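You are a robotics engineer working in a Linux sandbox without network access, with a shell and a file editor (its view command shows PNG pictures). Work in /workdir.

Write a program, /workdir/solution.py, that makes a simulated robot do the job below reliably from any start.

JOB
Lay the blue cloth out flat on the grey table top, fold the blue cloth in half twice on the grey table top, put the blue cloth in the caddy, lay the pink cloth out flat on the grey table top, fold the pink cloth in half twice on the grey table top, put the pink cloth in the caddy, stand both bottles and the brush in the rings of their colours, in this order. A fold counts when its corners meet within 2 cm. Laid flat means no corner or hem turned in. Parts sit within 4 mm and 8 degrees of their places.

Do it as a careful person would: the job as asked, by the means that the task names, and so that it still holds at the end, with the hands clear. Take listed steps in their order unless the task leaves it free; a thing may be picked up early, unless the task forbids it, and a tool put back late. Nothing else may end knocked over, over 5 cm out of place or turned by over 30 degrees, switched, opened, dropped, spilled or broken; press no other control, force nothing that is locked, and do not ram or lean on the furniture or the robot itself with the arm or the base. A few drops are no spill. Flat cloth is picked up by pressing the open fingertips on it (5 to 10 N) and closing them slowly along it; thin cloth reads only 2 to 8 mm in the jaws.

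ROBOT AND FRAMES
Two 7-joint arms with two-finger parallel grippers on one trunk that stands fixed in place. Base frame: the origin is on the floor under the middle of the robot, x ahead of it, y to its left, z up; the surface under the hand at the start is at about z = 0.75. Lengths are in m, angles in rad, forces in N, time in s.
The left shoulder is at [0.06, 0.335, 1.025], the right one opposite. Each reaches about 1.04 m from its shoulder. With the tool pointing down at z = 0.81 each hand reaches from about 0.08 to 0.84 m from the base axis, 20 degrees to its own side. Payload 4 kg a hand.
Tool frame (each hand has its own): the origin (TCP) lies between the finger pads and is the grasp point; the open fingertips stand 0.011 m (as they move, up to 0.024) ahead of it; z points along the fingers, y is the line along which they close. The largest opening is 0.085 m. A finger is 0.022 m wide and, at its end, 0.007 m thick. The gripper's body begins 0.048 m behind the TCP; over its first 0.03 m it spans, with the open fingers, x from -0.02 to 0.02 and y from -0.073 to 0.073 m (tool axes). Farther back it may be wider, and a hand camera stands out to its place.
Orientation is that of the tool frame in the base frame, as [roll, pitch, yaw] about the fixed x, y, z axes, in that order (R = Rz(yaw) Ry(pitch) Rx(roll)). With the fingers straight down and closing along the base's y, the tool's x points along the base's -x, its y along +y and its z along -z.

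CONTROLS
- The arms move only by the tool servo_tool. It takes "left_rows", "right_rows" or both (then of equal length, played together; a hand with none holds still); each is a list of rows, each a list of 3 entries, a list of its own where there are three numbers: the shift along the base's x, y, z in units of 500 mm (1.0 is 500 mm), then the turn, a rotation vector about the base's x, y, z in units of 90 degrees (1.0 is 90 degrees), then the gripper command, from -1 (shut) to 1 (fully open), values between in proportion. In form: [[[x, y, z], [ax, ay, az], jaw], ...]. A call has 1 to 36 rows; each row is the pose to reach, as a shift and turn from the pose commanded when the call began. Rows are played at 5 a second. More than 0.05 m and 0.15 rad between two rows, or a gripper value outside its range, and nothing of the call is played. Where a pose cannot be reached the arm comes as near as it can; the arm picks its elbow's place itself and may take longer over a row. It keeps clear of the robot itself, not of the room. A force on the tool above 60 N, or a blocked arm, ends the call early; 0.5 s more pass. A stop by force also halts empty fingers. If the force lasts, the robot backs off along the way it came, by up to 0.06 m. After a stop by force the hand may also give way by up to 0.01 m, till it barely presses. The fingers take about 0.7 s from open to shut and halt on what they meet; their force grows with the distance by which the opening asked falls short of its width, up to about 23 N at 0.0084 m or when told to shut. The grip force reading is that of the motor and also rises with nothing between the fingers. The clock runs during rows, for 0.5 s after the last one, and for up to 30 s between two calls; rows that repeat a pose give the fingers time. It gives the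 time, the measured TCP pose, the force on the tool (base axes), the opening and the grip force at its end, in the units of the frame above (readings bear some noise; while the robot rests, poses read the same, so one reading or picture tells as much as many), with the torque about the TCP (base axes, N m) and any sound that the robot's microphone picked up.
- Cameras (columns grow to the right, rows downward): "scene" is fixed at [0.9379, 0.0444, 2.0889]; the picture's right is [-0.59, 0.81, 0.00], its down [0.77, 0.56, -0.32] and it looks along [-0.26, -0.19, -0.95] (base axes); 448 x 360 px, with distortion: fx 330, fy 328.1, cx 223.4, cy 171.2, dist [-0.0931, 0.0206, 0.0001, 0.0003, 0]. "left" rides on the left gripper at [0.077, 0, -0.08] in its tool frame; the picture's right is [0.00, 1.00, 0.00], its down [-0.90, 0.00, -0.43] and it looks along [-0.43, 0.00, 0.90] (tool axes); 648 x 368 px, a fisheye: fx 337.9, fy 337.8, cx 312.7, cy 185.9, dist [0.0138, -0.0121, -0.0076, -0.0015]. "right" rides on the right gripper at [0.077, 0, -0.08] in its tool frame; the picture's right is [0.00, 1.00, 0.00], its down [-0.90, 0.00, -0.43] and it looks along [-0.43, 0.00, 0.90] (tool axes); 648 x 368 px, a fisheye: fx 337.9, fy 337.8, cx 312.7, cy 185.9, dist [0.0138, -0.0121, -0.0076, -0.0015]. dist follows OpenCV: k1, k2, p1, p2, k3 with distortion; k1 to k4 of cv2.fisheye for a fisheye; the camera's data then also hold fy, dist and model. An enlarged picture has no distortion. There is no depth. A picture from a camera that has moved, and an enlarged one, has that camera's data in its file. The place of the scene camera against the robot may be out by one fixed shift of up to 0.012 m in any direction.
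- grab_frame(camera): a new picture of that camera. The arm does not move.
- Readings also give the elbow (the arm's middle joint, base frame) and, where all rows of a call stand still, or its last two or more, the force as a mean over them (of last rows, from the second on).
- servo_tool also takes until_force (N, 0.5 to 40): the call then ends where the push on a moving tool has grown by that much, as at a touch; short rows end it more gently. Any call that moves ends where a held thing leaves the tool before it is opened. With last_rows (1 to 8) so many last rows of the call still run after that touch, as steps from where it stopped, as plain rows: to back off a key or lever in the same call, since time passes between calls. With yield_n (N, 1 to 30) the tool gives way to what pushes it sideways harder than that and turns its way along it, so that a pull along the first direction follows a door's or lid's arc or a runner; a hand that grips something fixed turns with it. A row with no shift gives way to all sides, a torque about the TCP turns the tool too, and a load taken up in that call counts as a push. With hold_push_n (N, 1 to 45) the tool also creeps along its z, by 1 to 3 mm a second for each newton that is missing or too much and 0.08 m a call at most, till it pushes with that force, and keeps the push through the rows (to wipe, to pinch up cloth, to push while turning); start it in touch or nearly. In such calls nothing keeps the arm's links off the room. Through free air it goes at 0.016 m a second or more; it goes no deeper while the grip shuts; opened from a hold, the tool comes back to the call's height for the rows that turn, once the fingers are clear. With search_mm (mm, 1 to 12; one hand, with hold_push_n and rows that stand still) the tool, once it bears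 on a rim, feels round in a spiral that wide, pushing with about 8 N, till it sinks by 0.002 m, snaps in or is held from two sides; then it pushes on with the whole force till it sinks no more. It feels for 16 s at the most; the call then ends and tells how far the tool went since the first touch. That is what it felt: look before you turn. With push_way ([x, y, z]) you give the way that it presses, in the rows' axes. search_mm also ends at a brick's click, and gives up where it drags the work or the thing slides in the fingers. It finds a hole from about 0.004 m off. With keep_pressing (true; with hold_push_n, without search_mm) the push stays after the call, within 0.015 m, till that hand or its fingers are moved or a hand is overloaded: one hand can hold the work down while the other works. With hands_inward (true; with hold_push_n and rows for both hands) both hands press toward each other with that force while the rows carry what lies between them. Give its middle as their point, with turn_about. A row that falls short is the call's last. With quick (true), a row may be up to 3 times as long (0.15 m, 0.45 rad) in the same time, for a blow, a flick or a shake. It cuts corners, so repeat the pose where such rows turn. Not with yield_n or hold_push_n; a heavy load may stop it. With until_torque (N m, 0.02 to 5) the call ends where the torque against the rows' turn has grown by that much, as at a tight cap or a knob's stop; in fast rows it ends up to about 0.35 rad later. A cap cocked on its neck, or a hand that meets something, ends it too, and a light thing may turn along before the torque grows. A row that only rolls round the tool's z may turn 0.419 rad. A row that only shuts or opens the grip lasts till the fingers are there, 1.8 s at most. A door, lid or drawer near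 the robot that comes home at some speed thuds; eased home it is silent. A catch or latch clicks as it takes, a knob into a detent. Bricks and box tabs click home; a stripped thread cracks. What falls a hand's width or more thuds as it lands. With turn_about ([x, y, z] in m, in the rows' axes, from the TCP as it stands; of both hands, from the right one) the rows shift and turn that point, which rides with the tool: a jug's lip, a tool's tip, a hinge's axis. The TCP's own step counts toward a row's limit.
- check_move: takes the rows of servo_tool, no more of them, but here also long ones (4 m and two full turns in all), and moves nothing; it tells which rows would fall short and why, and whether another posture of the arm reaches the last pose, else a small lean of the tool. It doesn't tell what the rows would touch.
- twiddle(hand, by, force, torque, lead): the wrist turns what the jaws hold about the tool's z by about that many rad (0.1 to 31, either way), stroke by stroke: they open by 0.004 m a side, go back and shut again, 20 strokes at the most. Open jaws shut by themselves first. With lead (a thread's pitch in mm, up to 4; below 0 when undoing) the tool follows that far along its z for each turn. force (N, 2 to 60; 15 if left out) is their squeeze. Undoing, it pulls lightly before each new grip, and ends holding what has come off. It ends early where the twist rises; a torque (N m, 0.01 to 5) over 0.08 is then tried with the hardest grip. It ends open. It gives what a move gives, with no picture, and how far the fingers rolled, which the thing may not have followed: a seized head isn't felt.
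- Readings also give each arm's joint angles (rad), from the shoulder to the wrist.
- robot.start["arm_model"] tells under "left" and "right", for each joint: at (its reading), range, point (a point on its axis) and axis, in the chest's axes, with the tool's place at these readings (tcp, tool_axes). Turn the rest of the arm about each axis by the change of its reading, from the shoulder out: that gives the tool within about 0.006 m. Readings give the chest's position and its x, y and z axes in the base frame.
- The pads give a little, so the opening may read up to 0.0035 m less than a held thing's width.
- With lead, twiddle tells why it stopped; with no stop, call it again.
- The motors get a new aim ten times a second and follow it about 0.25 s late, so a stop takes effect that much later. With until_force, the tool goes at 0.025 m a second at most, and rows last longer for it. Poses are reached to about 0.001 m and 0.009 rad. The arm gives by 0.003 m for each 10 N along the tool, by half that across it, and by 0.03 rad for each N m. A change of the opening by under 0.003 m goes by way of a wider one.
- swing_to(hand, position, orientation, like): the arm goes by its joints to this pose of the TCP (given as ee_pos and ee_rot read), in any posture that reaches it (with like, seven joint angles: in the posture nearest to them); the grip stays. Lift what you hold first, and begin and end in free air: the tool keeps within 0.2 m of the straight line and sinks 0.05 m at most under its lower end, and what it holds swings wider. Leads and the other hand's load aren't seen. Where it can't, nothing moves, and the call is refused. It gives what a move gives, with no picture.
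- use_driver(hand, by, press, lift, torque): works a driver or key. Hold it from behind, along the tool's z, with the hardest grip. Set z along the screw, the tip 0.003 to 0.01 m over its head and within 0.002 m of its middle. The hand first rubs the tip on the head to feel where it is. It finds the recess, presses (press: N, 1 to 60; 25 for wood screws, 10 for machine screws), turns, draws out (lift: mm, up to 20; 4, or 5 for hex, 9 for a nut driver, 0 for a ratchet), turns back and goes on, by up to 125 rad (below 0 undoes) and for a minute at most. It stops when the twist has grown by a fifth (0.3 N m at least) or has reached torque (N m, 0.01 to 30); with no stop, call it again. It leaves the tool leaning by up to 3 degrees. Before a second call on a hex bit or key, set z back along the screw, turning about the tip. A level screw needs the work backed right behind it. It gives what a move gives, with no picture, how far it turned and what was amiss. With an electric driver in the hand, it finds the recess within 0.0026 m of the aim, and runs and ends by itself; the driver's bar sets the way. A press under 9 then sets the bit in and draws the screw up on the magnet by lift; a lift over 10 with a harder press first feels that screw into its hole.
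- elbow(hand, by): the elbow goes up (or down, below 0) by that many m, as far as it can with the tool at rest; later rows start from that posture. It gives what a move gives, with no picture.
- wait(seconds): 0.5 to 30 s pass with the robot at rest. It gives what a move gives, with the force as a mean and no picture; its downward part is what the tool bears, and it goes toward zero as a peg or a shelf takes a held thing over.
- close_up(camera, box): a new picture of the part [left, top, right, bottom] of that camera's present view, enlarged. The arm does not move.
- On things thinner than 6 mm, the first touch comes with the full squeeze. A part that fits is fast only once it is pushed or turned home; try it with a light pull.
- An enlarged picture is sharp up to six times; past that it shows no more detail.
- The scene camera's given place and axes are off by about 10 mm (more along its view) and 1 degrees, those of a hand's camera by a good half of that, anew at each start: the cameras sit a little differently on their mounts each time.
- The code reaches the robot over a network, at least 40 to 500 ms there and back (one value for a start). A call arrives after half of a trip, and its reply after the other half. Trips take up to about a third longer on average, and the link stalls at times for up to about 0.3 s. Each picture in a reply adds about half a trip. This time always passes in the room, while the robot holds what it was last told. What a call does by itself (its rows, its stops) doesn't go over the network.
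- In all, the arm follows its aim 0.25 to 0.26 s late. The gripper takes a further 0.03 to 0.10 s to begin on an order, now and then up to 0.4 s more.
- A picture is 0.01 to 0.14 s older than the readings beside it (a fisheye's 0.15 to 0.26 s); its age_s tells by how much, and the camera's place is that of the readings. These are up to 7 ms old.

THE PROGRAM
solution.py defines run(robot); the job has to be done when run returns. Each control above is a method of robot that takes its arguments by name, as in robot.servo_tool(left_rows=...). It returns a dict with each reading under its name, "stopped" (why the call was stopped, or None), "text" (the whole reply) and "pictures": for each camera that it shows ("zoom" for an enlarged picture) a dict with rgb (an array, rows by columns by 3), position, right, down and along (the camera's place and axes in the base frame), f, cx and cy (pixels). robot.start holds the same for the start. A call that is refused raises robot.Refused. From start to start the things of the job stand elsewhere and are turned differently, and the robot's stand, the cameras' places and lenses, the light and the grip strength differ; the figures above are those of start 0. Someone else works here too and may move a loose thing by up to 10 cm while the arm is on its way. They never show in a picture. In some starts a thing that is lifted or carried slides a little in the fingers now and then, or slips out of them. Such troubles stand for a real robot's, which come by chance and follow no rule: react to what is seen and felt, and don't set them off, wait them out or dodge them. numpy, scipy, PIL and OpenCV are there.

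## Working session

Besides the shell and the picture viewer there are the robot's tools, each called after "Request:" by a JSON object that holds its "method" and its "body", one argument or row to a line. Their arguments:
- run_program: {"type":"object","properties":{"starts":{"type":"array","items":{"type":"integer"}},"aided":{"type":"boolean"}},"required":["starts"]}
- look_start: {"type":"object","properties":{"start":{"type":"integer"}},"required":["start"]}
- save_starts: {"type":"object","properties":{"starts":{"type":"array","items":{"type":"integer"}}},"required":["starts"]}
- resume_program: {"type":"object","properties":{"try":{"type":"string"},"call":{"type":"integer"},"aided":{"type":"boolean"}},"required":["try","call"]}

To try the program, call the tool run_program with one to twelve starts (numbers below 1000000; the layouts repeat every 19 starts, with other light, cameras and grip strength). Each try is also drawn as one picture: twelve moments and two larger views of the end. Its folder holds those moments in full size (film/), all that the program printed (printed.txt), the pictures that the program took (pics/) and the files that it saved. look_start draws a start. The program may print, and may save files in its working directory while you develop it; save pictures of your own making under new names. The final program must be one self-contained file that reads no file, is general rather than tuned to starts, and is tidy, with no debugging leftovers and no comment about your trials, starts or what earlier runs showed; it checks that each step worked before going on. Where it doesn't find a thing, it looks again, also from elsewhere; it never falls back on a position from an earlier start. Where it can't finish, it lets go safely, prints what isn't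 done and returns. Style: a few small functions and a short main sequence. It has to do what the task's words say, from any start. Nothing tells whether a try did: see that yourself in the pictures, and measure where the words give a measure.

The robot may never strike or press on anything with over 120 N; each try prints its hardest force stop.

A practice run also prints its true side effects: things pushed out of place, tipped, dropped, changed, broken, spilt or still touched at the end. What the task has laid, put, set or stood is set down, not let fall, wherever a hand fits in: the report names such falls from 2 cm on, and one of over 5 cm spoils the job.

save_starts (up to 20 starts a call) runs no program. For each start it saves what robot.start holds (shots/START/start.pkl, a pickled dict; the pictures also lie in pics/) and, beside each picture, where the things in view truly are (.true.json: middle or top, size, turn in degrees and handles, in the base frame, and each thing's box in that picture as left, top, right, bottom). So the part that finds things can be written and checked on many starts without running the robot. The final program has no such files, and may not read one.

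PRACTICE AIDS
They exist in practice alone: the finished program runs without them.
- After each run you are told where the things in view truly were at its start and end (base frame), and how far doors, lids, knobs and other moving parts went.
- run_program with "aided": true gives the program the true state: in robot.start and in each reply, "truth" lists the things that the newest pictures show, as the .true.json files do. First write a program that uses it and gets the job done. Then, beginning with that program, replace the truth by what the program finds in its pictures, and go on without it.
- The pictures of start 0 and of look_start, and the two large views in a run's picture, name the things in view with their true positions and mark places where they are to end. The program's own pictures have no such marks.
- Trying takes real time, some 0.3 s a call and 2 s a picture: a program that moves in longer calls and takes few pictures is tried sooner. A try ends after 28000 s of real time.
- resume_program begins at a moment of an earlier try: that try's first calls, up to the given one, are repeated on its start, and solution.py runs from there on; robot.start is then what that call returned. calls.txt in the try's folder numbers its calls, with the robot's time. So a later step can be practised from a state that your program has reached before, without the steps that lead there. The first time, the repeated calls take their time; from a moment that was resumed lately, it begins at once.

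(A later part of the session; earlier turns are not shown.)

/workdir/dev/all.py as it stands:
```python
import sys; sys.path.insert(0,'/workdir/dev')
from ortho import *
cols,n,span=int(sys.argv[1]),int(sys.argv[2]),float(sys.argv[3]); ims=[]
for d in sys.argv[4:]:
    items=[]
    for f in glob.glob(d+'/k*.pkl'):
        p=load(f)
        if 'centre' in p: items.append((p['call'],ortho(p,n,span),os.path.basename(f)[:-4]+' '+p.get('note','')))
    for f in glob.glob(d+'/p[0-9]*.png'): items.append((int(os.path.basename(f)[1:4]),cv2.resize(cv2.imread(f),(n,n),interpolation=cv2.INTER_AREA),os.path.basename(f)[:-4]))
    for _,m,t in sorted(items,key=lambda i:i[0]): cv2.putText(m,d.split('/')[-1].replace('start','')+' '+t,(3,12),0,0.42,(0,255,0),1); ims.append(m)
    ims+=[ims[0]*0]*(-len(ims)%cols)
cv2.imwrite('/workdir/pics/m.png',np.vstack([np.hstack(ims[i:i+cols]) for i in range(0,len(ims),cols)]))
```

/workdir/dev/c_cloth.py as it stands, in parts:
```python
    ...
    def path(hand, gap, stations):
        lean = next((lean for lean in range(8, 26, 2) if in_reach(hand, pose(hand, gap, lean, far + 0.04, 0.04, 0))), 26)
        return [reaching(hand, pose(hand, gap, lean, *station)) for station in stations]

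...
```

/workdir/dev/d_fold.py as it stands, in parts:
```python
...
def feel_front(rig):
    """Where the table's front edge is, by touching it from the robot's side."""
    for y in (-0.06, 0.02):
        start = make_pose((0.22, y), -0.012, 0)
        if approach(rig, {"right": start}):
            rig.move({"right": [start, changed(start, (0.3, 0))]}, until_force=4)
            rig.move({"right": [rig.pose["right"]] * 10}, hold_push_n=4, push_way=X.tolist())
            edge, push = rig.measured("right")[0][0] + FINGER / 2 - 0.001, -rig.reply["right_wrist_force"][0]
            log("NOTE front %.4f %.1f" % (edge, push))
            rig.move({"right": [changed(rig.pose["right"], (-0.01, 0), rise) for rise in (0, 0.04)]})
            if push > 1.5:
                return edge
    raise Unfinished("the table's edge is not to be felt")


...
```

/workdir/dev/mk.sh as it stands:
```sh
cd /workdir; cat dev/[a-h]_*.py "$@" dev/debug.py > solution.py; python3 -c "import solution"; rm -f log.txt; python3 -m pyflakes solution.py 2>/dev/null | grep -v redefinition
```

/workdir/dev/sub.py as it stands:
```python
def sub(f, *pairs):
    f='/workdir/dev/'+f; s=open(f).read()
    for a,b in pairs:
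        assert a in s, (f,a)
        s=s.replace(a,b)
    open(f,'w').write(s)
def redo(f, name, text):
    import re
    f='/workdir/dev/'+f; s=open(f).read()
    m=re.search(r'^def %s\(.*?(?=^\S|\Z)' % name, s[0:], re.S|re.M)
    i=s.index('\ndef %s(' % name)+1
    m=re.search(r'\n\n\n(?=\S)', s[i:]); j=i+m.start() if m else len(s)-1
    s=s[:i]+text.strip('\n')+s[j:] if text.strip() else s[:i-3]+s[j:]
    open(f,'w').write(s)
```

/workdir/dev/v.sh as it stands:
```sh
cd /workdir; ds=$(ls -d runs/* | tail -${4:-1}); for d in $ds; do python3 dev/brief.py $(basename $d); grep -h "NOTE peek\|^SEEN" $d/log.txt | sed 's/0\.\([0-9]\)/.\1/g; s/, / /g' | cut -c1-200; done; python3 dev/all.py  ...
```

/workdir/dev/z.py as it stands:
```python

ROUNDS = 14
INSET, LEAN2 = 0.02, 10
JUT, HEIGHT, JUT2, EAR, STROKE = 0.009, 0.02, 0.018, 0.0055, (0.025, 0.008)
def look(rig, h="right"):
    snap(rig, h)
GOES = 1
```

```bash
cd /workdir; sh dev/v.sh 5 330 0.3 | head -3; grep "MOUNT\|CORNER\|peek" runs/073*/log.txt
```

```text
073_start14 (front 0.3490 2.1) Sr 
  blue t=249 4#20:100{98 z10} (ears 1 2 0 -1) 5#27:100{99 z11} (j2 -3h3) w1.5,1.5 (cl 3 -2) (cr 0 -3) 8#41:51{F1 5,4} 9#48:51{F1 6,3} (j3 1h-2) w2.7,2.1 (cl 4 -1) (cr 1 -6) Sl 12#63:26{F2 9/8} (twirl -88) 16#79:26{F2 9/8} (j17 17) w3.3 17#90:26{F2 9/9}
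SEEN k004 #20 t=249 blue cover 1.01 [[262 261 262 260] [1 1 1 2] 3] [[.372 .207 .76] [.366 -.057 .751] [.632 -.055 .751] [.634 .209 .752]] .98 .76
MOUNT {right: [-0.0034, -0.0019, -0.0006, -0.0086, 0.0012, 0.0059], left: [0.0004, 0.0001, 0.0025, 0.006, 0.0065, -0.0037]}
CORNER left [0.6042152184792864, 0.21042676670907484]
CORNER right [0.60532861079934, -0.054759257133018414]
NOTE peek #36 [[[0.591, 0.213, 0.782], [0.588, -0.044, 0.787], [0.607, -0.054, 0.751], [0.609, 0.212, 0.752]]] [0.588, -0.027, 0.771]
CORNER left [0.6112741115124662, 0.0594243438421313]
CORNER right [0.6066242055817479, -0.07318193645244211]
NOTE peek #57 [[[0.612, -0.069, 0.751], [0.582, -0.068, 0.785], [0.581, -0.071, 0.78], [0.61, -0.073, 0.751]]] [0.582, -0.05, 0.771]
NOTE peek #85 [[[0.723, -0.269, 0.759], [0.719, -0.269, 0.762], [0.715, -0.269, 0.771], [0.72, -0.269, 0.758]]] [0.654, -0.256, 0.766]
```

View /workdir/pics/m.png

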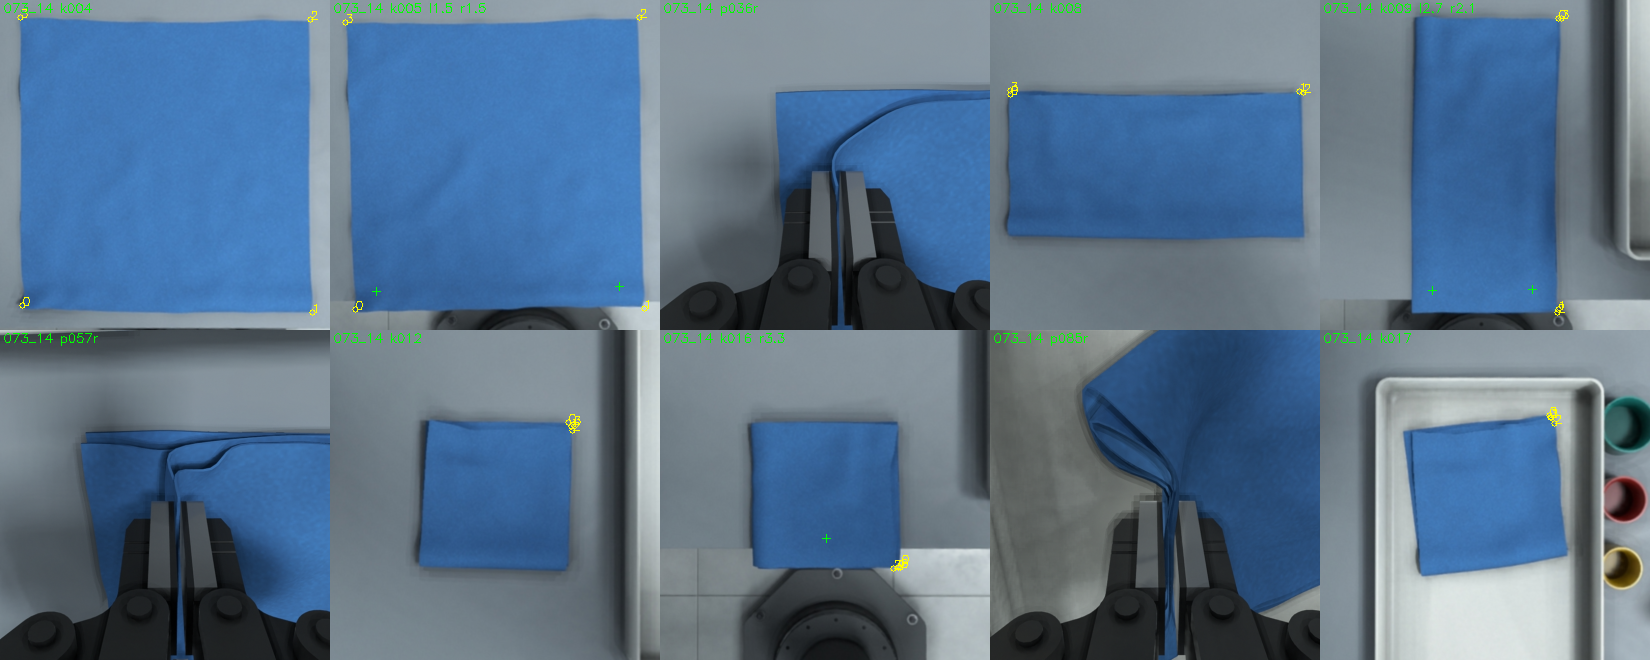

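```bash
cd /workdir; python3 - <<'E'
import sys; sys.path.insert(0,'/workdir/dev')
from sub import *
sub('d_fold.py',('hold_push_n=4, push_way=X','hold_push_n=7, push_way=X'),('FINGER / 2 - 0.001','FINGER / 2'),('push > 1.5','push > 3'))
sub('m_main.py',('0.082','0.079'))
E
sh dev/mk.sh dev/z.py dev/m_main.py
```

```text
(no output)
```

Request:
{"method": "run_program", "body": {
  "starts": [2,5,13,8,10,17,9,12,18,7,6,4],
  "aided": true
}}

```text
start 2: the program ran to its end; ended at 1213 s after 555 calls; force stops 0; side effects: none; picture: runs/074_start2/film.png
truly, at the start (base frame, m): blue cloth middle [0.361, 0.48, 0.768], its own corners [[0.378, 0.494, 0.751], [0.392, 0.423, 0.761], [0.373, 0.483, 0.801], [0.404, 0.559, 0.751]], 27% lying open; grey table top top [0.65, 0.1, 0.75], turned 90.0 degrees; caddy top [0.472, -0.165, 0.754], turned -90.0 degrees; pink cloth middle [0.599, 0.326, 0.767], its own corners [[0.555, 0.405, 0.751], [0.559, 0.308, 0.751], [0.698, 0.228, 0.751], [0.672, 0.368, 0.757]], 28% lying open; spray bottle middle [0.287, -0.34, 0.81], turned -95.0 degrees; polish bottle middle [0.52, -0.365, 0.795], turned 34.0 degrees; dusting brush middle [0.481, -0.429, 0.798], turned 127.0 degrees; panel caddy middle [0.472, -0.188, 0.77], turned -90.0 degrees
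truly, at the end (base frame, m): blue cloth middle [0.554, -0.165, 0.757], its own corners [[0.615, -0.226, 0.766], [0.609, -0.23, 0.768], [0.618, -0.224, 0.755], [0.61, -0.215, 0.763]], 26% lying open; grey table top top [0.65, 0.1, 0.75], turned 90.0 degrees; caddy top [0.472, -0.165, 0.754], turned -90.0 degrees; pink cloth middle [0.395, -0.165, 0.757], its own corners [[0.454, -0.226, 0.755], [0.457, -0.225, 0.755], [0.46, -0.224, 0.761], [0.449, -0.227, 0.765]], 26% lying open; spray bottle middle [0.287, -0.34, 0.81], turned -95.0 degrees; polish bottle middle [0.548, -0.279, 0.799], turned 114.0 degrees; dusting brush middle [0.481, -0.429, 0.798], turned 127.0 degrees; panel caddy middle [0.472, -0.189, 0.77], turned -90.0 degrees
Stopped: the spray bottle is not in its ring. Not done: spray bottle, brush.

start 5: the program ran to its end; ended at 987 s after 468 calls; force stops 0; side effects: none; picture: runs/074_start5/film.png
truly, at the start (base frame, m): blue cloth middle [0.425, 0.339, 0.772], its own corners [[0.422, 0.344, 0.751], [0.38, 0.241, 0.751], [0.364, 0.308, 0.775], [0.488, 0.398, 0.751]], 26% lying open; grey table top top [0.7, 0.05, 0.75], turned 90.0 degrees; caddy top [0.522, -0.215, 0.754], turned -90.0 degrees; pink cloth middle [0.648, 0.31, 0.765], its own corners [[0.597, 0.372, 0.751], [0.613, 0.289, 0.751], [0.729, 0.2, 0.751], [0.736, 0.335, 0.757]], 29% lying open; spray bottle middle [0.369, -0.431, 0.81], turned 168.0 degrees; polish bottle middle [0.559, -0.424, 0.795], turned 92.0 degrees; dusting brush middle [0.443, -0.436, 0.798], turned -8.0 degrees; panel caddy middle [0.522, -0.238, 0.77], turned -90.0 degrees
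truly, at the end (base frame, m): blue cloth middle [0.602, -0.212, 0.758], its own corners [[0.671, -0.272, 0.755], [0.656, -0.266, 0.767], [0.599, -0.252, 0.757], [0.663, -0.272, 0.755]], 27% lying open; grey table top top [0.7, 0.05, 0.75], turned 90.0 degrees; caddy top [0.522, -0.215, 0.754], turned -90.0 degrees; pink cloth middle [0.44, -0.211, 0.757], its own corners [[0.507, -0.267, 0.761], [0.468, -0.232, 0.755], [0.508, -0.269, 0.755], [0.509, -0.265, 0.761]], 26% lying open; spray bottle middle [0.662, -0.331, 0.814], turned 167.0 degrees; polish bottle middle [0.599, -0.329, 0.799], turned 91.0 degrees; dusting brush middle [0.54, -0.328, 0.802], turned -8.0 degrees; panel caddy middle [0.522, -0.238, 0.77], turned -90.0 degrees

start 13: the program ran to its end; ended at 1166 s after 533 calls; force stops 0; side effects: none; picture: runs/074_start13/film.png
truly, at the start (base frame, m): blue cloth middle [0.476, 0.299, 0.767], its own corners [[0.493, 0.292, 0.751], [0.496, 0.231, 0.761], [0.484, 0.321, 0.793], [0.534, 0.401, 0.751]], 30% lying open; grey table top top [0.75, -0.05, 0.75], turned 90.0 degrees; caddy top [0.572, -0.315, 0.754], turned -90.0 degrees; pink cloth middle [0.689, 0.229, 0.768], its own corners [[0.626, 0.284, 0.751], [0.633, 0.202, 0.751], [0.796, 0.16, 0.751], [0.787, 0.243, 0.755]], 24% lying open; spray bottle middle [0.544, -0.591, 0.81], turned 100.0 degrees; polish bottle middle [0.68, -0.577, 0.795], turned -113.0 degrees; dusting brush middle [0.589, -0.516, 0.798], turned 131.0 degrees; panel caddy middle [0.572, -0.338, 0.77], turned -90.0 degrees
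truly, at the end (base frame, m): blue cloth middle [0.651, -0.313, 0.758], its own corners [[0.72, -0.368, 0.755], [0.7, -0.369, 0.766], [0.716, -0.376, 0.761], [0.711, -0.372, 0.756]], 26% lying open; grey table top top [0.75, -0.05, 0.75], turned 90.0 degrees; caddy top [0.572, -0.314, 0.754], turned -90.0 degrees; pink cloth middle [0.493, -0.317, 0.758], its own corners [[0.558, -0.379, 0.763], [0.556, -0.379, 0.758], [0.553, -0.378, 0.755], [0.55, -0.376, 0.769]], 24% lying open; spray bottle middle [0.712, -0.433, 0.814], turned 91.0 degrees; polish bottle middle [0.646, -0.428, 0.799], turned -112.0 degrees; dusting brush middle [0.588, -0.427, 0.802], turned 133.0 degrees; panel caddy middle [0.571, -0.338, 0.77], turned -90.0 degrees

start 8: the program ran to its end; ended at 895 s after 437 calls; force stops 0; side effects: none; picture: runs/074_start8/film.png
truly, at the start (base frame, m): blue cloth middle [0.363, 0.306, 0.767], its own corners [[0.393, 0.299, 0.751], [0.368, 0.232, 0.751], [0.343, 0.324, 0.782], [0.433, 0.421, 0.751]], 29% lying open; grey table top top [0.7, 0.0, 0.75], turned 90.0 degrees; caddy top [0.522, -0.265, 0.754], turned -90.0 degrees; pink cloth middle [0.664, 0.291, 0.766], its own corners [[0.612, 0.369, 0.751], [0.613, 0.274, 0.751], [0.762, 0.219, 0.751], [0.749, 0.304, 0.755]], 25% lying open; spray bottle middle [0.482, -0.472, 0.81], turned -4.0 degrees; polish bottle middle [0.414, -0.526, 0.795], turned -159.0 degrees; dusting brush middle [0.355, -0.466, 0.798], turned -165.0 degrees; panel caddy middle [0.522, -0.288, 0.77], turned -90.0 degrees
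truly, at the end (base frame, m): blue cloth middle [0.607, -0.263, 0.758], its own corners [[0.668, -0.331, 0.76], [0.657, -0.331, 0.759], [0.665, -0.318, 0.755], [0.666, -0.329, 0.755]], 25% lying open; grey table top top [0.7, 0.0, 0.75], turned 90.0 degrees; caddy top [0.522, -0.265, 0.754], turned -90.0 degrees; pink cloth middle [0.445, -0.261, 0.758], its own corners [[0.503, -0.316, 0.755], [0.506, -0.31, 0.766], [0.509, -0.321, 0.774], [0.498, -0.318, 0.763]], 26% lying open; spray bottle middle [0.662, -0.383, 0.814], turned -4.0 degrees; polish bottle middle [0.599, -0.378, 0.799], turned 121.0 degrees; dusting brush middle [0.539, -0.376, 0.802], turned -165.0 degrees; panel caddy middle [0.522, -0.288, 0.77], turned -90.0 degrees

start 10: the program ran to its end; ended at 864 s after 397 calls; force stops 0; side effects: none; picture: runs/074_start10/film.png
truly, at the start (base frame, m): blue cloth middle [0.421, 0.249, 0.771], its own corners [[0.388, 0.251, 0.75], [0.389, 0.17, 0.751], [0.369, 0.258, 0.787], [0.525, 0.293, 0.751]], 26% lying open; grey table top top [0.7, -0.05, 0.75], turned 90.0 degrees; caddy top [0.522, -0.315, 0.754], turned -90.0 degrees; pink cloth middle [0.688, 0.214, 0.768], its own corners [[0.594, 0.247, 0.751], [0.645, 0.178, 0.751], [0.816, 0.204, 0.751], [0.783, 0.207, 0.782]], 21% lying open; spray bottle middle [0.414, -0.586, 0.81], turned 80.0 degrees; polish bottle middle [0.367, -0.511, 0.795], turned -161.0 degrees; dusting brush middle [0.51, -0.548, 0.798], turned -35.0 degrees; panel caddy middle [0.522, -0.338, 0.77], turned -90.0 degrees
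truly, at the end (base frame, m): blue cloth middle [0.599, -0.31, 0.757], its own corners [[0.661, -0.365, 0.757], [0.664, -0.375, 0.756], [0.662, -0.372, 0.759], [0.661, -0.368, 0.755]], 26% lying open; grey table top top [0.7, -0.05, 0.75], turned 90.0 degrees; caddy top [0.519, -0.308, 0.754], turned -90.0 degrees; pink cloth middle [0.44, -0.299, 0.758], its own corners [[0.506, -0.361, 0.758], [0.5, -0.359, 0.767], [0.496, -0.362, 0.755], [0.504, -0.36, 0.755]], 26% lying open; spray bottle middle [0.66, -0.424, 0.814], turned 82.0 degrees; polish bottle middle [0.595, -0.421, 0.799], turned -152.0 degrees; dusting brush middle [0.536, -0.42, 0.802], turned -36.0 degrees; panel caddy middle [0.519, -0.331, 0.77], turned -90.0 degrees

start 17: the program ran to its end; ended at 924 s after 460 calls; force stops 0; side effects: none; picture: runs/074_start17/film.png
truly, at the start (base frame, m): blue cloth middle [0.462, 0.152, 0.769], its own corners [[0.467, 0.151, 0.751], [0.438, 0.047, 0.751], [0.422, 0.152, 0.788], [0.515, 0.243, 0.751]], 29% lying open; grey table top top [0.75, -0.1, 0.75], turned 90.0 degrees; caddy top [0.572, -0.365, 0.754], turned -90.0 degrees; pink cloth middle [0.707, 0.271, 0.764], its own corners [[0.636, 0.296, 0.751], [0.669, 0.22, 0.751], [0.824, 0.213, 0.751], [0.774, 0.331, 0.754]], 30% lying open; spray bottle middle [0.643, -0.622, 0.81], turned -48.0 degrees; polish bottle middle [0.554, -0.549, 0.795], turned 94.0 degrees; dusting brush middle [0.434, -0.61, 0.798], turned -9.0 degrees; panel caddy middle [0.572, -0.388, 0.77], turned -90.0 degrees
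truly, at the end (base frame, m): blue cloth middle [0.662, -0.345, 0.757], its own corners [[0.716, -0.409, 0.759], [0.725, -0.406, 0.76], [0.725, -0.407, 0.758], [0.722, -0.407, 0.757]], 26% lying open; grey table top top [0.75, -0.1, 0.75], turned 90.0 degrees; caddy top [0.579, -0.341, 0.754], turned -90.0 degrees; pink cloth middle [0.504, -0.342, 0.759], its own corners [[0.573, -0.409, 0.755], [0.564, -0.405, 0.765], [0.558, -0.396, 0.755], [0.546, -0.399, 0.762]], 25% lying open; spray bottle middle [0.718, -0.461, 0.814], turned -49.0 degrees; polish bottle middle [0.654, -0.456, 0.799], turned 93.0 degrees; dusting brush middle [0.596, -0.452, 0.802], turned -12.0 degrees; panel caddy middle [0.578, -0.364, 0.77], turned -90.0 degrees

start 9: the program ran to its end; ended at 862 s after 363 calls; force stops 0; side effects: none; picture: runs/074_start9/film.png
truly, at the start (base frame, m): blue cloth middle [0.477, 0.29, 0.768], its own corners [[0.486, 0.304, 0.751], [0.509, 0.229, 0.756], [0.486, 0.31, 0.782], [0.515, 0.418, 0.751]], 31% lying open; grey table top top [0.75, -0.05, 0.75], turned 90.0 degrees; caddy top [0.572, -0.315, 0.754], turned -90.0 degrees; pink cloth middle [0.727, 0.277, 0.767], its own corners [[0.65, 0.295, 0.751], [0.702, 0.241, 0.751], [0.854, 0.24, 0.751], [0.782, 0.353, 0.754]], 30% lying open; spray bottle middle [0.512, -0.562, 0.81], turned 56.0 degrees; polish bottle middle [0.412, -0.576, 0.795], turned -147.0 degrees; dusting brush middle [0.664, -0.53, 0.798], turned -167.0 degrees
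truly, at the end (base frame, m): blue cloth middle [0.653, -0.314, 0.757], its own corners [[0.713, -0.369, 0.755], [0.719, -0.383, 0.755], [0.715, -0.384, 0.758], [0.708, -0.372, 0.755]], 28% lying open; grey table top top [0.75, -0.05, 0.75], turned 90.0 degrees; caddy top [0.572, -0.315, 0.754], turned -90.0 degrees; pink cloth middle [0.493, -0.317, 0.758], its own corners [[0.551, -0.38, 0.755], [0.526, -0.365, 0.754], [0.555, -0.372, 0.774], [0.548, -0.36, 0.758]], 25% lying open; spray bottle middle [0.712, -0.431, 0.814], turned 56.0 degrees; polish bottle middle [0.647, -0.429, 0.799], turned -147.0 degrees; dusting brush middle [0.589, -0.427, 0.802], turned 154.0 degrees; panel caddy middle [0.572, -0.338, 0.77], turned -90.0 degrees

start 12: the program ran to its end; ended at 833 s after 369 calls; force stops 0; side effects: none; picture: runs/074_start12/film.png
truly, at the start (base frame, m): blue cloth middle [0.494, 0.225, 0.766], its own corners [[0.466, 0.212, 0.751], [0.455, 0.112, 0.751], [0.448, 0.202, 0.794], [0.558, 0.312, 0.751]], 32% lying open; grey table top top [0.75, -0.05, 0.75], turned 90.0 degrees; caddy top [0.572, -0.315, 0.754], turned -90.0 degrees; pink cloth middle [0.708, 0.279, 0.768], its own corners [[0.647, 0.353, 0.751], [0.68, 0.269, 0.751], [0.81, 0.208, 0.751], [0.798, 0.308, 0.764]], 24% lying open; spray bottle middle [0.559, -0.604, 0.81], turned 22.0 degrees; polish bottle middle [0.469, -0.5, 0.795], turned -107.0 degrees; dusting brush middle [0.648, -0.564, 0.798], turned -93.0 degrees; panel caddy middle [0.572, -0.338, 0.77], turned -90.0 degrees
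truly, at the end (base frame, m): blue cloth middle [0.648, -0.31, 0.758], its own corners [[0.702, -0.373, 0.774], [0.706, -0.354, 0.757], [0.71, -0.371, 0.766], [0.716, -0.363, 0.755]], 26% lying open; grey table top top [0.75, -0.05, 0.75], turned 90.0 degrees; caddy top [0.57, -0.309, 0.754], turned -90.0 degrees; pink cloth middle [0.492, -0.308, 0.757], its own corners [[0.552, -0.368, 0.756], [0.56, -0.369, 0.76], [0.543, -0.377, 0.763], [0.56, -0.365, 0.755]], 27% lying open; spray bottle middle [0.711, -0.426, 0.814], turned 26.0 degrees; polish bottle middle [0.648, -0.422, 0.799], turned -108.0 degrees; dusting brush middle [0.588, -0.421, 0.802], turned -93.0 degrees; panel caddy middle [0.571, -0.332, 0.77], turned -90.0 degrees

start 18: the program ran to its end; ended at 913 s after 384 calls; force stops 0; side effects: none; picture: runs/074_start18/film.png
truly, at the start (base frame, m): blue cloth middle [0.449, 0.422, 0.766], its own corners [[0.446, 0.447, 0.751], [0.417, 0.35, 0.751], [0.459, 0.426, 0.779], [0.548, 0.517, 0.751]], 34% lying open; grey table top top [0.75, 0.05, 0.75], turned 90.0 degrees; caddy top [0.572, -0.215, 0.754], turned -90.0 degrees; pink cloth middle [0.681, 0.322, 0.762], its own corners [[0.615, 0.357, 0.751], [0.664, 0.296, 0.751], [0.8, 0.267, 0.751], [0.695, 0.267, 0.751]], 24% lying open; spray bottle middle [0.431, -0.434, 0.81], turned -39.0 degrees; polish bottle middle [0.537, -0.47, 0.795], turned -15.0 degrees; dusting brush middle [0.655, -0.414, 0.798], turned -16.0 degrees; panel caddy middle [0.572, -0.238, 0.77], turned -90.0 degrees
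truly, at the end (base frame, m): blue cloth middle [0.648, -0.211, 0.758], its own corners [[0.707, -0.277, 0.757], [0.704, -0.285, 0.759], [0.705, -0.27, 0.755], [0.714, -0.268, 0.755]], 28% lying open; grey table top top [0.75, 0.05, 0.75], turned 90.0 degrees; caddy top [0.572, -0.216, 0.754], turned -90.0 degrees; pink cloth middle [0.489, -0.217, 0.757], its own corners [[0.545, -0.276, 0.768], [0.542, -0.266, 0.76], [0.556, -0.275, 0.763], [0.538, -0.265, 0.754]], 26% lying open; spray bottle middle [0.712, -0.335, 0.814], turned -39.0 degrees; polish bottle middle [0.648, -0.33, 0.799], turned -15.0 degrees; dusting brush middle [0.59, -0.329, 0.802], turned -56.0 degrees; panel caddy middle [0.572, -0.24, 0.77], turned -90.0 degrees

start 7: the program ran to its end; ended at 938 s after 395 calls; force stops 0; side effects: none; picture: runs/074_start7/film.png
truly, at the start (base frame, m): blue cloth middle [0.349, 0.467, 0.768], its own corners [[0.352, 0.482, 0.751], [0.35, 0.39, 0.751], [0.322, 0.464, 0.79], [0.407, 0.59, 0.751]], 30% lying open; grey table top top [0.65, 0.1, 0.75], turned 90.0 degrees; caddy top [0.472, -0.165, 0.754], turned -90.0 degrees; pink cloth middle [0.603, 0.378, 0.769], its own corners [[0.514, 0.423, 0.751], [0.571, 0.344, 0.751], [0.729, 0.384, 0.751], [0.641, 0.407, 0.769]], 20% lying open; spray bottle middle [0.37, -0.355, 0.81], turned -87.0 degrees; polish bottle middle [0.556, -0.435, 0.795], turned -174.0 degrees; dusting brush middle [0.597, -0.361, 0.798], turned 16.0 degrees; panel caddy middle [0.472, -0.188, 0.77], turned -90.0 degrees
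truly, at the end (base frame, m): blue cloth middle [0.552, -0.166, 0.758], its own corners [[0.613, -0.233, 0.762], [0.617, -0.224, 0.757], [0.602, -0.224, 0.765], [0.62, -0.218, 0.755]], 26% lying open; grey table top top [0.65, 0.1, 0.75], turned 90.0 degrees; caddy top [0.472, -0.165, 0.754], turned -90.0 degrees; pink cloth middle [0.397, -0.165, 0.759], its own corners [[0.454, -0.219, 0.755], [0.449, -0.212, 0.768], [0.467, -0.222, 0.759], [0.46, -0.224, 0.76]], 25% lying open; spray bottle middle [0.612, -0.283, 0.814], turned -86.0 degrees; polish bottle middle [0.548, -0.278, 0.799], turned 177.0 degrees; dusting brush middle [0.489, -0.278, 0.802], turned -54.0 degrees; panel caddy middle [0.472, -0.188, 0.77], turned -90.0 degrees

start 6: the program ran to its end; ended at 820 s after 372 calls; force stops 0; side effects: none; picture: runs/074_start6/film.png
truly, at the start (base frame, m): blue cloth middle [0.502, 0.325, 0.768], its own corners [[0.487, 0.328, 0.75], [0.522, 0.232, 0.751], [0.475, 0.324, 0.786], [0.547, 0.396, 0.751]], 26% lying open; grey table top top [0.8, 0.0, 0.75], turned 90.0 degrees; caddy top [0.622, -0.265, 0.754], turned -90.0 degrees; pink cloth middle [0.726, 0.273, 0.767], its own corners [[0.648, 0.304, 0.751], [0.676, 0.23, 0.751], [0.846, 0.251, 0.751], [0.802, 0.329, 0.754]], 27% lying open; spray bottle middle [0.45, -0.465, 0.81], turned -89.0 degrees; polish bottle middle [0.63, -0.496, 0.795], turned 54.0 degrees; dusting brush middle [0.521, -0.492, 0.798], turned -50.0 degrees; panel caddy middle [0.622, -0.288, 0.77], turned -90.0 degrees
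truly, at the end (base frame, m): blue cloth middle [0.703, -0.267, 0.757], its own corners [[0.763, -0.332, 0.762], [0.761, -0.329, 0.755], [0.765, -0.33, 0.758], [0.768, -0.328, 0.764]], 25% lying open; grey table top top [0.8, 0.0, 0.75], turned 90.0 degrees; caddy top [0.622, -0.265, 0.754], turned -90.0 degrees; pink cloth middle [0.605, -0.014, 0.756], its own corners [[0.66, -0.076, 0.759], [0.658, -0.075, 0.751], [0.656, -0.077, 0.754], [0.69, -0.065, 0.755]], 27% lying open; spray bottle middle [0.45, -0.465, 0.81], turned -89.0 degrees; polish bottle middle [0.63, -0.496, 0.795], turned 54.0 degrees; dusting brush middle [0.521, -0.492, 0.798], turned -50.0 degrees; panel caddy middle [0.622, -0.288, 0.77], turned -90.0 degrees
Stopped: the pink cloth is not folded in the caddy. Not done: pink cloth, polish bottle, spray bottle, brush.

start 4: the program ran to its end; ended at 946 s after 453 calls; force stops 0; side effects: none; picture: runs/074_start4/film.png
truly, at the start (base frame, m): blue cloth middle [0.381, 0.326, 0.77], its own corners [[0.36, 0.314, 0.751], [0.368, 0.228, 0.776], [0.49, 0.365, 0.751], [0.383, 0.41, 0.751]], 30% lying open; grey table top top [0.7, -0.05, 0.75], turned 90.0 degrees; caddy top [0.522, -0.315, 0.754], turned -90.0 degrees; pink cloth middle [0.638, 0.262, 0.768], its own corners [[0.572, 0.316, 0.751], [0.592, 0.23, 0.751], [0.755, 0.203, 0.751], [0.731, 0.292, 0.765]], 25% lying open; spray bottle middle [0.426, -0.55, 0.81], turned -2.0 degrees; polish bottle middle [0.511, -0.525, 0.795], turned -135.0 degrees; dusting brush middle [0.631, -0.524, 0.798], turned -136.0 degrees; panel caddy middle [0.522, -0.338, 0.77], turned -90.0 degrees
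truly, at the end (base frame, m): blue cloth middle [0.609, -0.316, 0.758], its own corners [[0.668, -0.381, 0.76], [0.667, -0.378, 0.759], [0.664, -0.378, 0.757], [0.657, -0.383, 0.762]], 26% lying open; grey table top top [0.7, -0.05, 0.75], turned 90.0 degrees; caddy top [0.522, -0.315, 0.754], turned -90.0 degrees; pink cloth middle [0.45, -0.316, 0.759], its own corners [[0.508, -0.378, 0.762], [0.514, -0.377, 0.759], [0.515, -0.375, 0.755], [0.499, -0.377, 0.755]], 25% lying open; spray bottle middle [0.662, -0.434, 0.814], turned -2.0 degrees; polish bottle middle [0.597, -0.427, 0.799], turned -132.0 degrees; dusting brush middle [0.54, -0.428, 0.802], turned 174.0 degrees; panel caddy middle [0.522, -0.338, 0.77], turned -90.0 degrees
```

```bash
cd /workdir; cat > dev/b.sh <<'E'
python3 /workdir/dev/brief.py $1 | sed 's/#[0-9]*:/:/g; s/ (j[^)]*)//g; s/ (c[lr][^)]*)//g; s/ S[lr]//g; s/{[0-9]* z[0-9]*}//g; s/(square)/SQ/g; s/(twirl \([-0-9]*\))/T\1/g; s/(stroke \(.\))/s\1/g; s/ w[0-9.]*,[0-9.]*//g; s/(ears \([^)]*\))/e[\1]/g; s/variant /v/; s/\/[0-9]*}/}/g'
E
sh dev/b.sh 074
```

```text
074_start10 (v1) (front 0.2998 6.2) 
  pink t=30 4:22 w1.8 
  blue t=55 6:28 w7.2 7:35 12:35 17:36 19:51 20:100 21:100 SQ 22:100 e[1 3 1 5] 23:100 26:52{F1 2,8} 27:52{F1 2,8} 30:26{F2 10} T-88 34:27{F2 11} !#173 gather r m63 : the held thing left the to w3.0 35:27{F2 10} 
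  pink t=394 37:26 w3.0 38:29 39:95 s3 40:98 41:99 SQ 42:100 s2 43:100 e[4 1 8 -5] 44:100 SQ 45:100 s3 46:100 e[1 4 1 2] 47:100 50:51{F1 8,11} 51:52{F1 9,11} 54:27{F2 13} T-54 58:27{F2 16} w2.3 59:27{F2 13} w29.6 (short 3.0) (seated ((0.8724, [0.4572, 1.401]))) w37.8 (short 24.7) !#371 seat_part r m25  (search 1.0) (seated ((0.8377, [-2.2869, 8.6357]))) w31.3 (short 2.2) (seated ((0.8692, [0.0451, 0.1494])))
074_start12 (v2) (front 0.3500 6.9) 
  blue t=35 4:32 w1.9 6:48 12:48 18:49 19:66 20:99 21:99 SQ 22:100 e[2 1 4 1] 23:100 26:51{F1 21,22} 27:52{F1 23,21} 30:27{F2 24} T-90 34:27{F2 24} w2.8 35:26{F2 26} 
  pink t=393 37:25 w1.5 38:32 39:63 40:100 41:100 SQ 42:100 e[3 1 0 4] 43:100 46:52{F1 9,6} 47:53{F1 14,6} 48:52{F1 12,7} !#269 gather l m31  the held thing left the too !#269 gather r m30  the held thing left the too 51:27{F2 19} T-86 55:27{F2 18} w2.5 56:28{F2 23} w30.1 (short 26.9) !#323 seat_part r m24  it sank and bears again, or (search 2.6) (seated ((0.8617, [1.0525, 1.2775]))) w37.3 (short 25.9) !#344 seat_part r m25  (search 2.4) (seated ((0.8308, [-2.2673, 6.951]))) w31.5 (short 2.3) (seated ((0.8806, [-0.5075, -1.2622])))
074_start13 (v0) (front 0.3499 6.2) 
  pink t=34 4:29 w2.7 
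  blue t=58 6:35 w2.5 7:41 12:41 17:39 18:93 19:98 SQ 20:100 e[4 2 1 2] 21:100 24:50{F1 7,5} 25:51{F1 4,5} 28:26{F2 21} T-84 32:27{F2 22} w2.8 33:27{F2 23} 
  pink t=346 35:32 w2.9 37:21 38:44 39:78 T91 40:77 41:77 SQ 42:100 s3 43:100 e[-1 2 0 12] T-91 44:100 45:100 SQ 46:100 s3 47:100 e[2 2 0 17] T179 48:84 49:95 50:95 s1 51:100 52:100 SQ 53:100 s0 54:100 e[9 0 0 0] 55:100 s0 56:100 T-175 57:82 58:88 59:87 60:87 61:87 T-170 62:83 63:89 SQ 64:100 e[0 4 3 1] 65:100 68:51{F1 4,10} 69:51{F1 5,12} 72:26{F2 18} T-88 76:26{F2 23} w3.6 77:26{F2 14} w29.6 (short 2.0) (seated ((0.8603, [-1.2024, 1.361]))) w38.0 (short 24.6) !#505 seat_part r m25  it sank and bears again, or (search -0.1) (seated ((0.8291, [-0.4281, 0.3101]))) w30.9 (short 5.2) (seated ((0.8801, [-1.4628, 0.209])))
074_start17 (v1) (front 0.3501 7.5) 
  pink t=31 4:32 w2.8 
  blue t=58 6:31 w8.2 7:36 12:36 17:36 18:59 T-57 19:65 20:94 T97 21:81 22:81 23:81 T-160 24:71 25:87 26:88 SQ 27:98 e[1 3 2 2] 28:100 SQ 29:100 s2 30:100 e[2 3 2 2] 31:100 34:52{F1 6,3} 35:52{F1 8,3} 38:26{F2 10} T-94 42:26{F2 13} !#234 gather r m64 : the held thing left the to w3.3 43:26{F2 10} 
  pink t=484 45:19 w2.0 46:28 48:53 49:89 50:90 SQ 51:100 s3 52:100 e[2 2 3 5] 53:100 56:52{F1 10,20} 57:53{F1 12,19} !#338 gather l m30 : the held thing left the to !#338 gather r m31 : the held thing left the to 60:27{F2 27} T-93 64:26{F2 31} w3.5 65:28{F2 28} w29.5 (short 26.8) !#393 seat_part r m25  it sank and bears again, or (search 1.8) (seated ((0.8587, [1.0608, 0.5165]))) w37.6 (short 2.6) (seated ((0.8212, [0.5876, 1.0078]))) w31.7 (short 34.8) (search 28.4) (search 28.2) w31.1 (short 0.9) (seated ((0.8720, [0.0414, 0.1532])))
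074_start18 (v2) (front 0.3500 7.8) 
  pink t=35 4:24 w2.5 
  blue t=62 6:34 w1.8 7:32 12:32 17:32 18:54 19:100 T-92 20:95 21:97 SQ 22:100 e[1 1 1 2] 23:100 26:51{F1 5,9} 27:51{F1 7,7} 30:26{F2 12} T-88 34:26{F2 11} w2.5 35:27{F2 19} 
  pink t=439 37:24 w3.5 39:25 40:55 41:94 s1 42:95 43:97 44:97 SQ 45:100 e[5 2 3 0] 46:100 49:51{F1 20,12} 50:52{F1 22,12} 53:27{F2 19} T-87 57:26{F2 20} w2.8 58:26{F2 22} w30.0 (short 2.3) (seated ((0.8825, [-0.9908, 0.4893]))) w37.7 (short 1.9) (seated ((0.8405, [-0.6253, -0.4743]))) w31.4 (short 1.2) (seated ((0.8994, [-0.4791, 0.0034])))
074_start2 (v0) (front 0.2501 7.5) 
  pink t=25 4:31 w6.8 
  blue t=55 6:29 w3.7 7:36 12:36 17:35 18:33 19:43 20:97 s1 s3 21:99 22:99 SQ 23:100 s2 24:100 e[3 1 9 0] 25:100 SQ 26:100 s1 s3 27:100 e[1 3 2 5] 28:100 31:50{F1 6,26} 32:51{F1 5,23} 35:26{F2 19} T-80 39:26{F2 22} !#224 gather r m64 : the held thing left the to w3.1 40:26{F2 17} 
  pink t=526 42:23 w3.0 44:35 45:46 46:94 s2 47:96 48:98 SQ 49:98 s2 s3 50:100 e[1 2 1 10] T-175 51:83 52:92 54:92 s1 56:100 57:100 SQ 58:100 s0 59:100 e[9 1 1 2] 60:100 SQ 61:100 s1 62:100 e[2 3 5 2] 63:100 66:51{F1 13,3} 67:52{F1 8,2} !#417 gather l m36 : the held thing left the to !#417 gather r m34 : the held thing left the to 70:26{F2 12} T-90 74:26{F2 12} w2.9 75:27{F2 13} w29.5 (short 2.9) (seated ((0.8746, [-0.2588, 1.3701]))) !#477 travel r m22  !#480 travel r m62  w62.3 !#485 travel r m22  !#488 travel r m62  w62.7 !#493 travel r m23  !#496 travel r m60  w62.8 !#501 travel r m21  !#504 travel r m63  w62.5 !#509 travel r m22  !#512 travel r m61  w62.2 !#517 travel r m22  !#520 travel r m62  w62.3 !#525 travel r m23  !#528 travel r m61  w62.1 !#533 travel r m22  !#536 travel r m62  w62.3 !#541 travel r m21  !#544 travel r m55  w62.7 !#552 travel r m56  w62.6 (STOPPED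 the spray bottle is not in its ring)
074_start4 (v3) (front 0.3000 7.2) 
  pink t=30 4:28 w2.4 
  blue t=54 6:32 w2.1 7:32 12:32 17:32 22:34 23:76 24:98 25:99 SQ 26:99 s1 27:100 e[1 2 0 2] 28:100 31:50{F1 17,2} 32:51{F1 17,2} 35:26{F2 11} T-87 39:26{F2 12} w2.5 40:26{F2 12} 
  pink t=404 42:25 w8.9 43:32 44:42 T-65 45:42 46:75 T-87 47:76 48:95 s1 s2 49:100 50:100 SQ 51:100 s3 52:100 e[0 1 3 6] 53:100 SQ 54:100 e[0 0 4 2] 55:100 58:50{F1 9,7} 59:51{F1 8,7} 62:26{F2 9} T-97 66:26{F2 12} w3.2 67:26{F2 16} w29.8 w29.5 (short 1.2) (seated ((0.8628, [-0.9634, 2.5679]))) w37.8 (short 1.7) (seated ((0.8376, [-0.2875, -0.2261]))) w31.6 (short 1.8) (seated ((0.9005, [-0.3406, -0.091])))
074_start5 (v0) (front 0.3000 7.4) 
  pink t=30 4:31 w3.0 
  blue t=62 7:27 w2.1 9:35 15:35 20:36 21:89 T-84 22:77 23:88 SQ 24:100 e[3 1 2 0] 25:100 28:50{F1 8,1} 29:50{F1 9,2} 30:50{F1 9,3} 31:50{F1 10,3} 34:26 T-93 38:26 w3.2 39:26 
  pink t=395 41:28 w1.9 43:39 45:39 T57 46:40 47:45 T82 49:37 51:35 52:83 53:88 SQ 54:96 s1 s3 55:98 e[1 11 2 5] 56:97 SQ 57:100 s0 s2 58:100 e[3 1 3 -1] 59:100 62:50{F1 8,7} 63:50{F1 9,7} 66:27{F2 15} T-86 70:27{F2 19} !#398 gather r m39 : the held thing left the to w3.3 71:26{F2 54} w30.3 (short 25.8) !#421 seat_part r m24  it sank and bears again, or (search 1.3) (seated ((0.8651, [0.8816, 0.9062]))) w37.3 (short 1.2) (seated ((0.8405, [-0.028, 1.1693]))) w31.0 (short 27.2) !#461 seat_part r m25  it sank and bears again, or (search 2.7) (seated ((0.9077, [-1.1707, 0.4243])))
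074_start6 (v3) (front 0.4001 6.0) 
  pink t=34 4:26 w2.5 
  blue t=68 6:26 w7.5 7:38 12:38 17:35 18:51 19:74 20:87 T-81 21:73 22:87 23:87 24:86 25:85 SQ w1.7 26:26 27:71 28:71 29:99 30:99 SQ 31:100 e[3 1 4 1] 32:100 35:52{F1 6,6} 36:52{F1 5,7} 39:26{F2 10} T-87 43:27{F2 14} w3.0 44:27{F2 11} 
  pink t=600 46:21 w7.0 48:35 49:47 50:100 51:100 SQ 52:100 e[1 2 2 1] 53:100 56:52{F1 5,4} 57:52{F1 5,4} 60:27{F2 36} (AGAIN) (STOPPED the pink cloth is not folded in the caddy)
074_start7 (v3) (front 0.2500 7.5) 
  pink t=31 4:20 w1.9 
  blue t=62 7:30 w2.2 8:25 13:25 18:26 19:71 20:100 21:99 SQ !#101 travel l m96  !#101 travel r m94  !#107 gather l m24 the arm was blocked (hand on !#107 gather r m22 the arm was blocked (hand on 22:100 e[0 1 5 -1] 23:99 !#122 travel l m56  !#122 travel r m48  !#128 gather l m25 the arm was blocked (hand on !#128 gather r m22 the arm was blocked (hand on 26:49{F1 19,24} 27:50{F1 22,20} 30:27{F2 21} T-84 34:27{F2 21} w2.9 35:27{F2 21} 
  pink t=449 37:31 w2.4 38:47 T-37 39:49 40:84 41:99 42:99 SQ !#239 travel l m94  !#239 travel r m94  !#242 travel l m69  !#242 travel r m47  44:100 45:99 SQ 46:100 e[1 1 1 2] 47:100 !#277 gather l m23 the arm was blocked (arm nea !#277 gather r m22 the arm was blocked (arm nea 50:51{F1 12,22} 51:52{F1 10,23} 54:27{F2 22} T-88 58:26{F2 29} w2.8 59:26{F2 23} w29.9 (short 26.9) !#350 seat_part r m25  it sank and bears again, or (search 2.3) (seated ((0.8459, [0.0554, 3.1115]))) w37.7 (short 2.4) (seated ((0.8340, [-0.7002, 1.2794]))) w31.7 (short 1.9) (seated ((0.8939, [-0.1508, -0.1589])))
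074_start8 (v1) (front 0.2999 7.3) 
  pink t=27 4:26 w2.3 
  blue t=54 6:30 w9.9 7:38 12:38 17:38 18:63 T70 19:65 20:99 21:100 SQ 22:100 s1 23:100 e[2 2 2 2] 24:100 27:51{F1 13,5} 28:52{F1 15,6} !#152 gather l m22 : the held thing left the to !#152 gather r m21 : the held thing left the to 31:26{F2 10} T-89 35:26{F2 10} w3.3 36:26{F2 16} 
  pink t=375 38:34 w2.9 39:37 40:56 T62 41:57 42:63 T62 43:61 44:55 T-60 45:63 46:88 47:100 s2 48:100 49:100 SQ 50:100 e[-1 2 -1 4] 51:100 54:52{F1 19,13} 55:53{F1 20,12} 58:27{F2 26} T-83 62:27{F2 25} w2.9 63:27{F2 21} w29.6 (short 2.0) (seated ((0.8576, [1.0645, 1.1769]))) w37.3 (short 1.4) (seated ((0.8357, [0.7259, -0.3113]))) w30.4 (short 2.6) (seated ((0.8431, [-0.0221, -0.3824])))
074_start9 (v2) (front 0.3502 7.3) 
  blue t=35 4:31 w1.7 5:29 10:29 15:29 17:45 18:100 19:100 SQ 20:100 e[2 1 2 0] 21:100 24:51{F1 8,6} 25:52{F1 7,6} 28:27{F2 15} T-90 32:27{F2 16} w2.9 33:28{F2 16} 
  pink t=401 35:32 w2.5 37:30 38:70 39:99 s3 40:99 41:99 SQ 42:100 e[2 1 4 1] 43:100 46:51{F1 5,16} 47:52{F1 6,17} 50:26{F2 21} T-87 54:26{F2 22} w11.1 55:26{F2 36} w29.5 (short 1.7) (seated ((0.8719, [0.1007, 1.1133]))) w37.8 (short 1.9) (seated ((0.8153, [0.3021, 1.312]))) w31.2 (short 2.5) (seated ((0.8697, [-0.2431, 0.4577])))
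```

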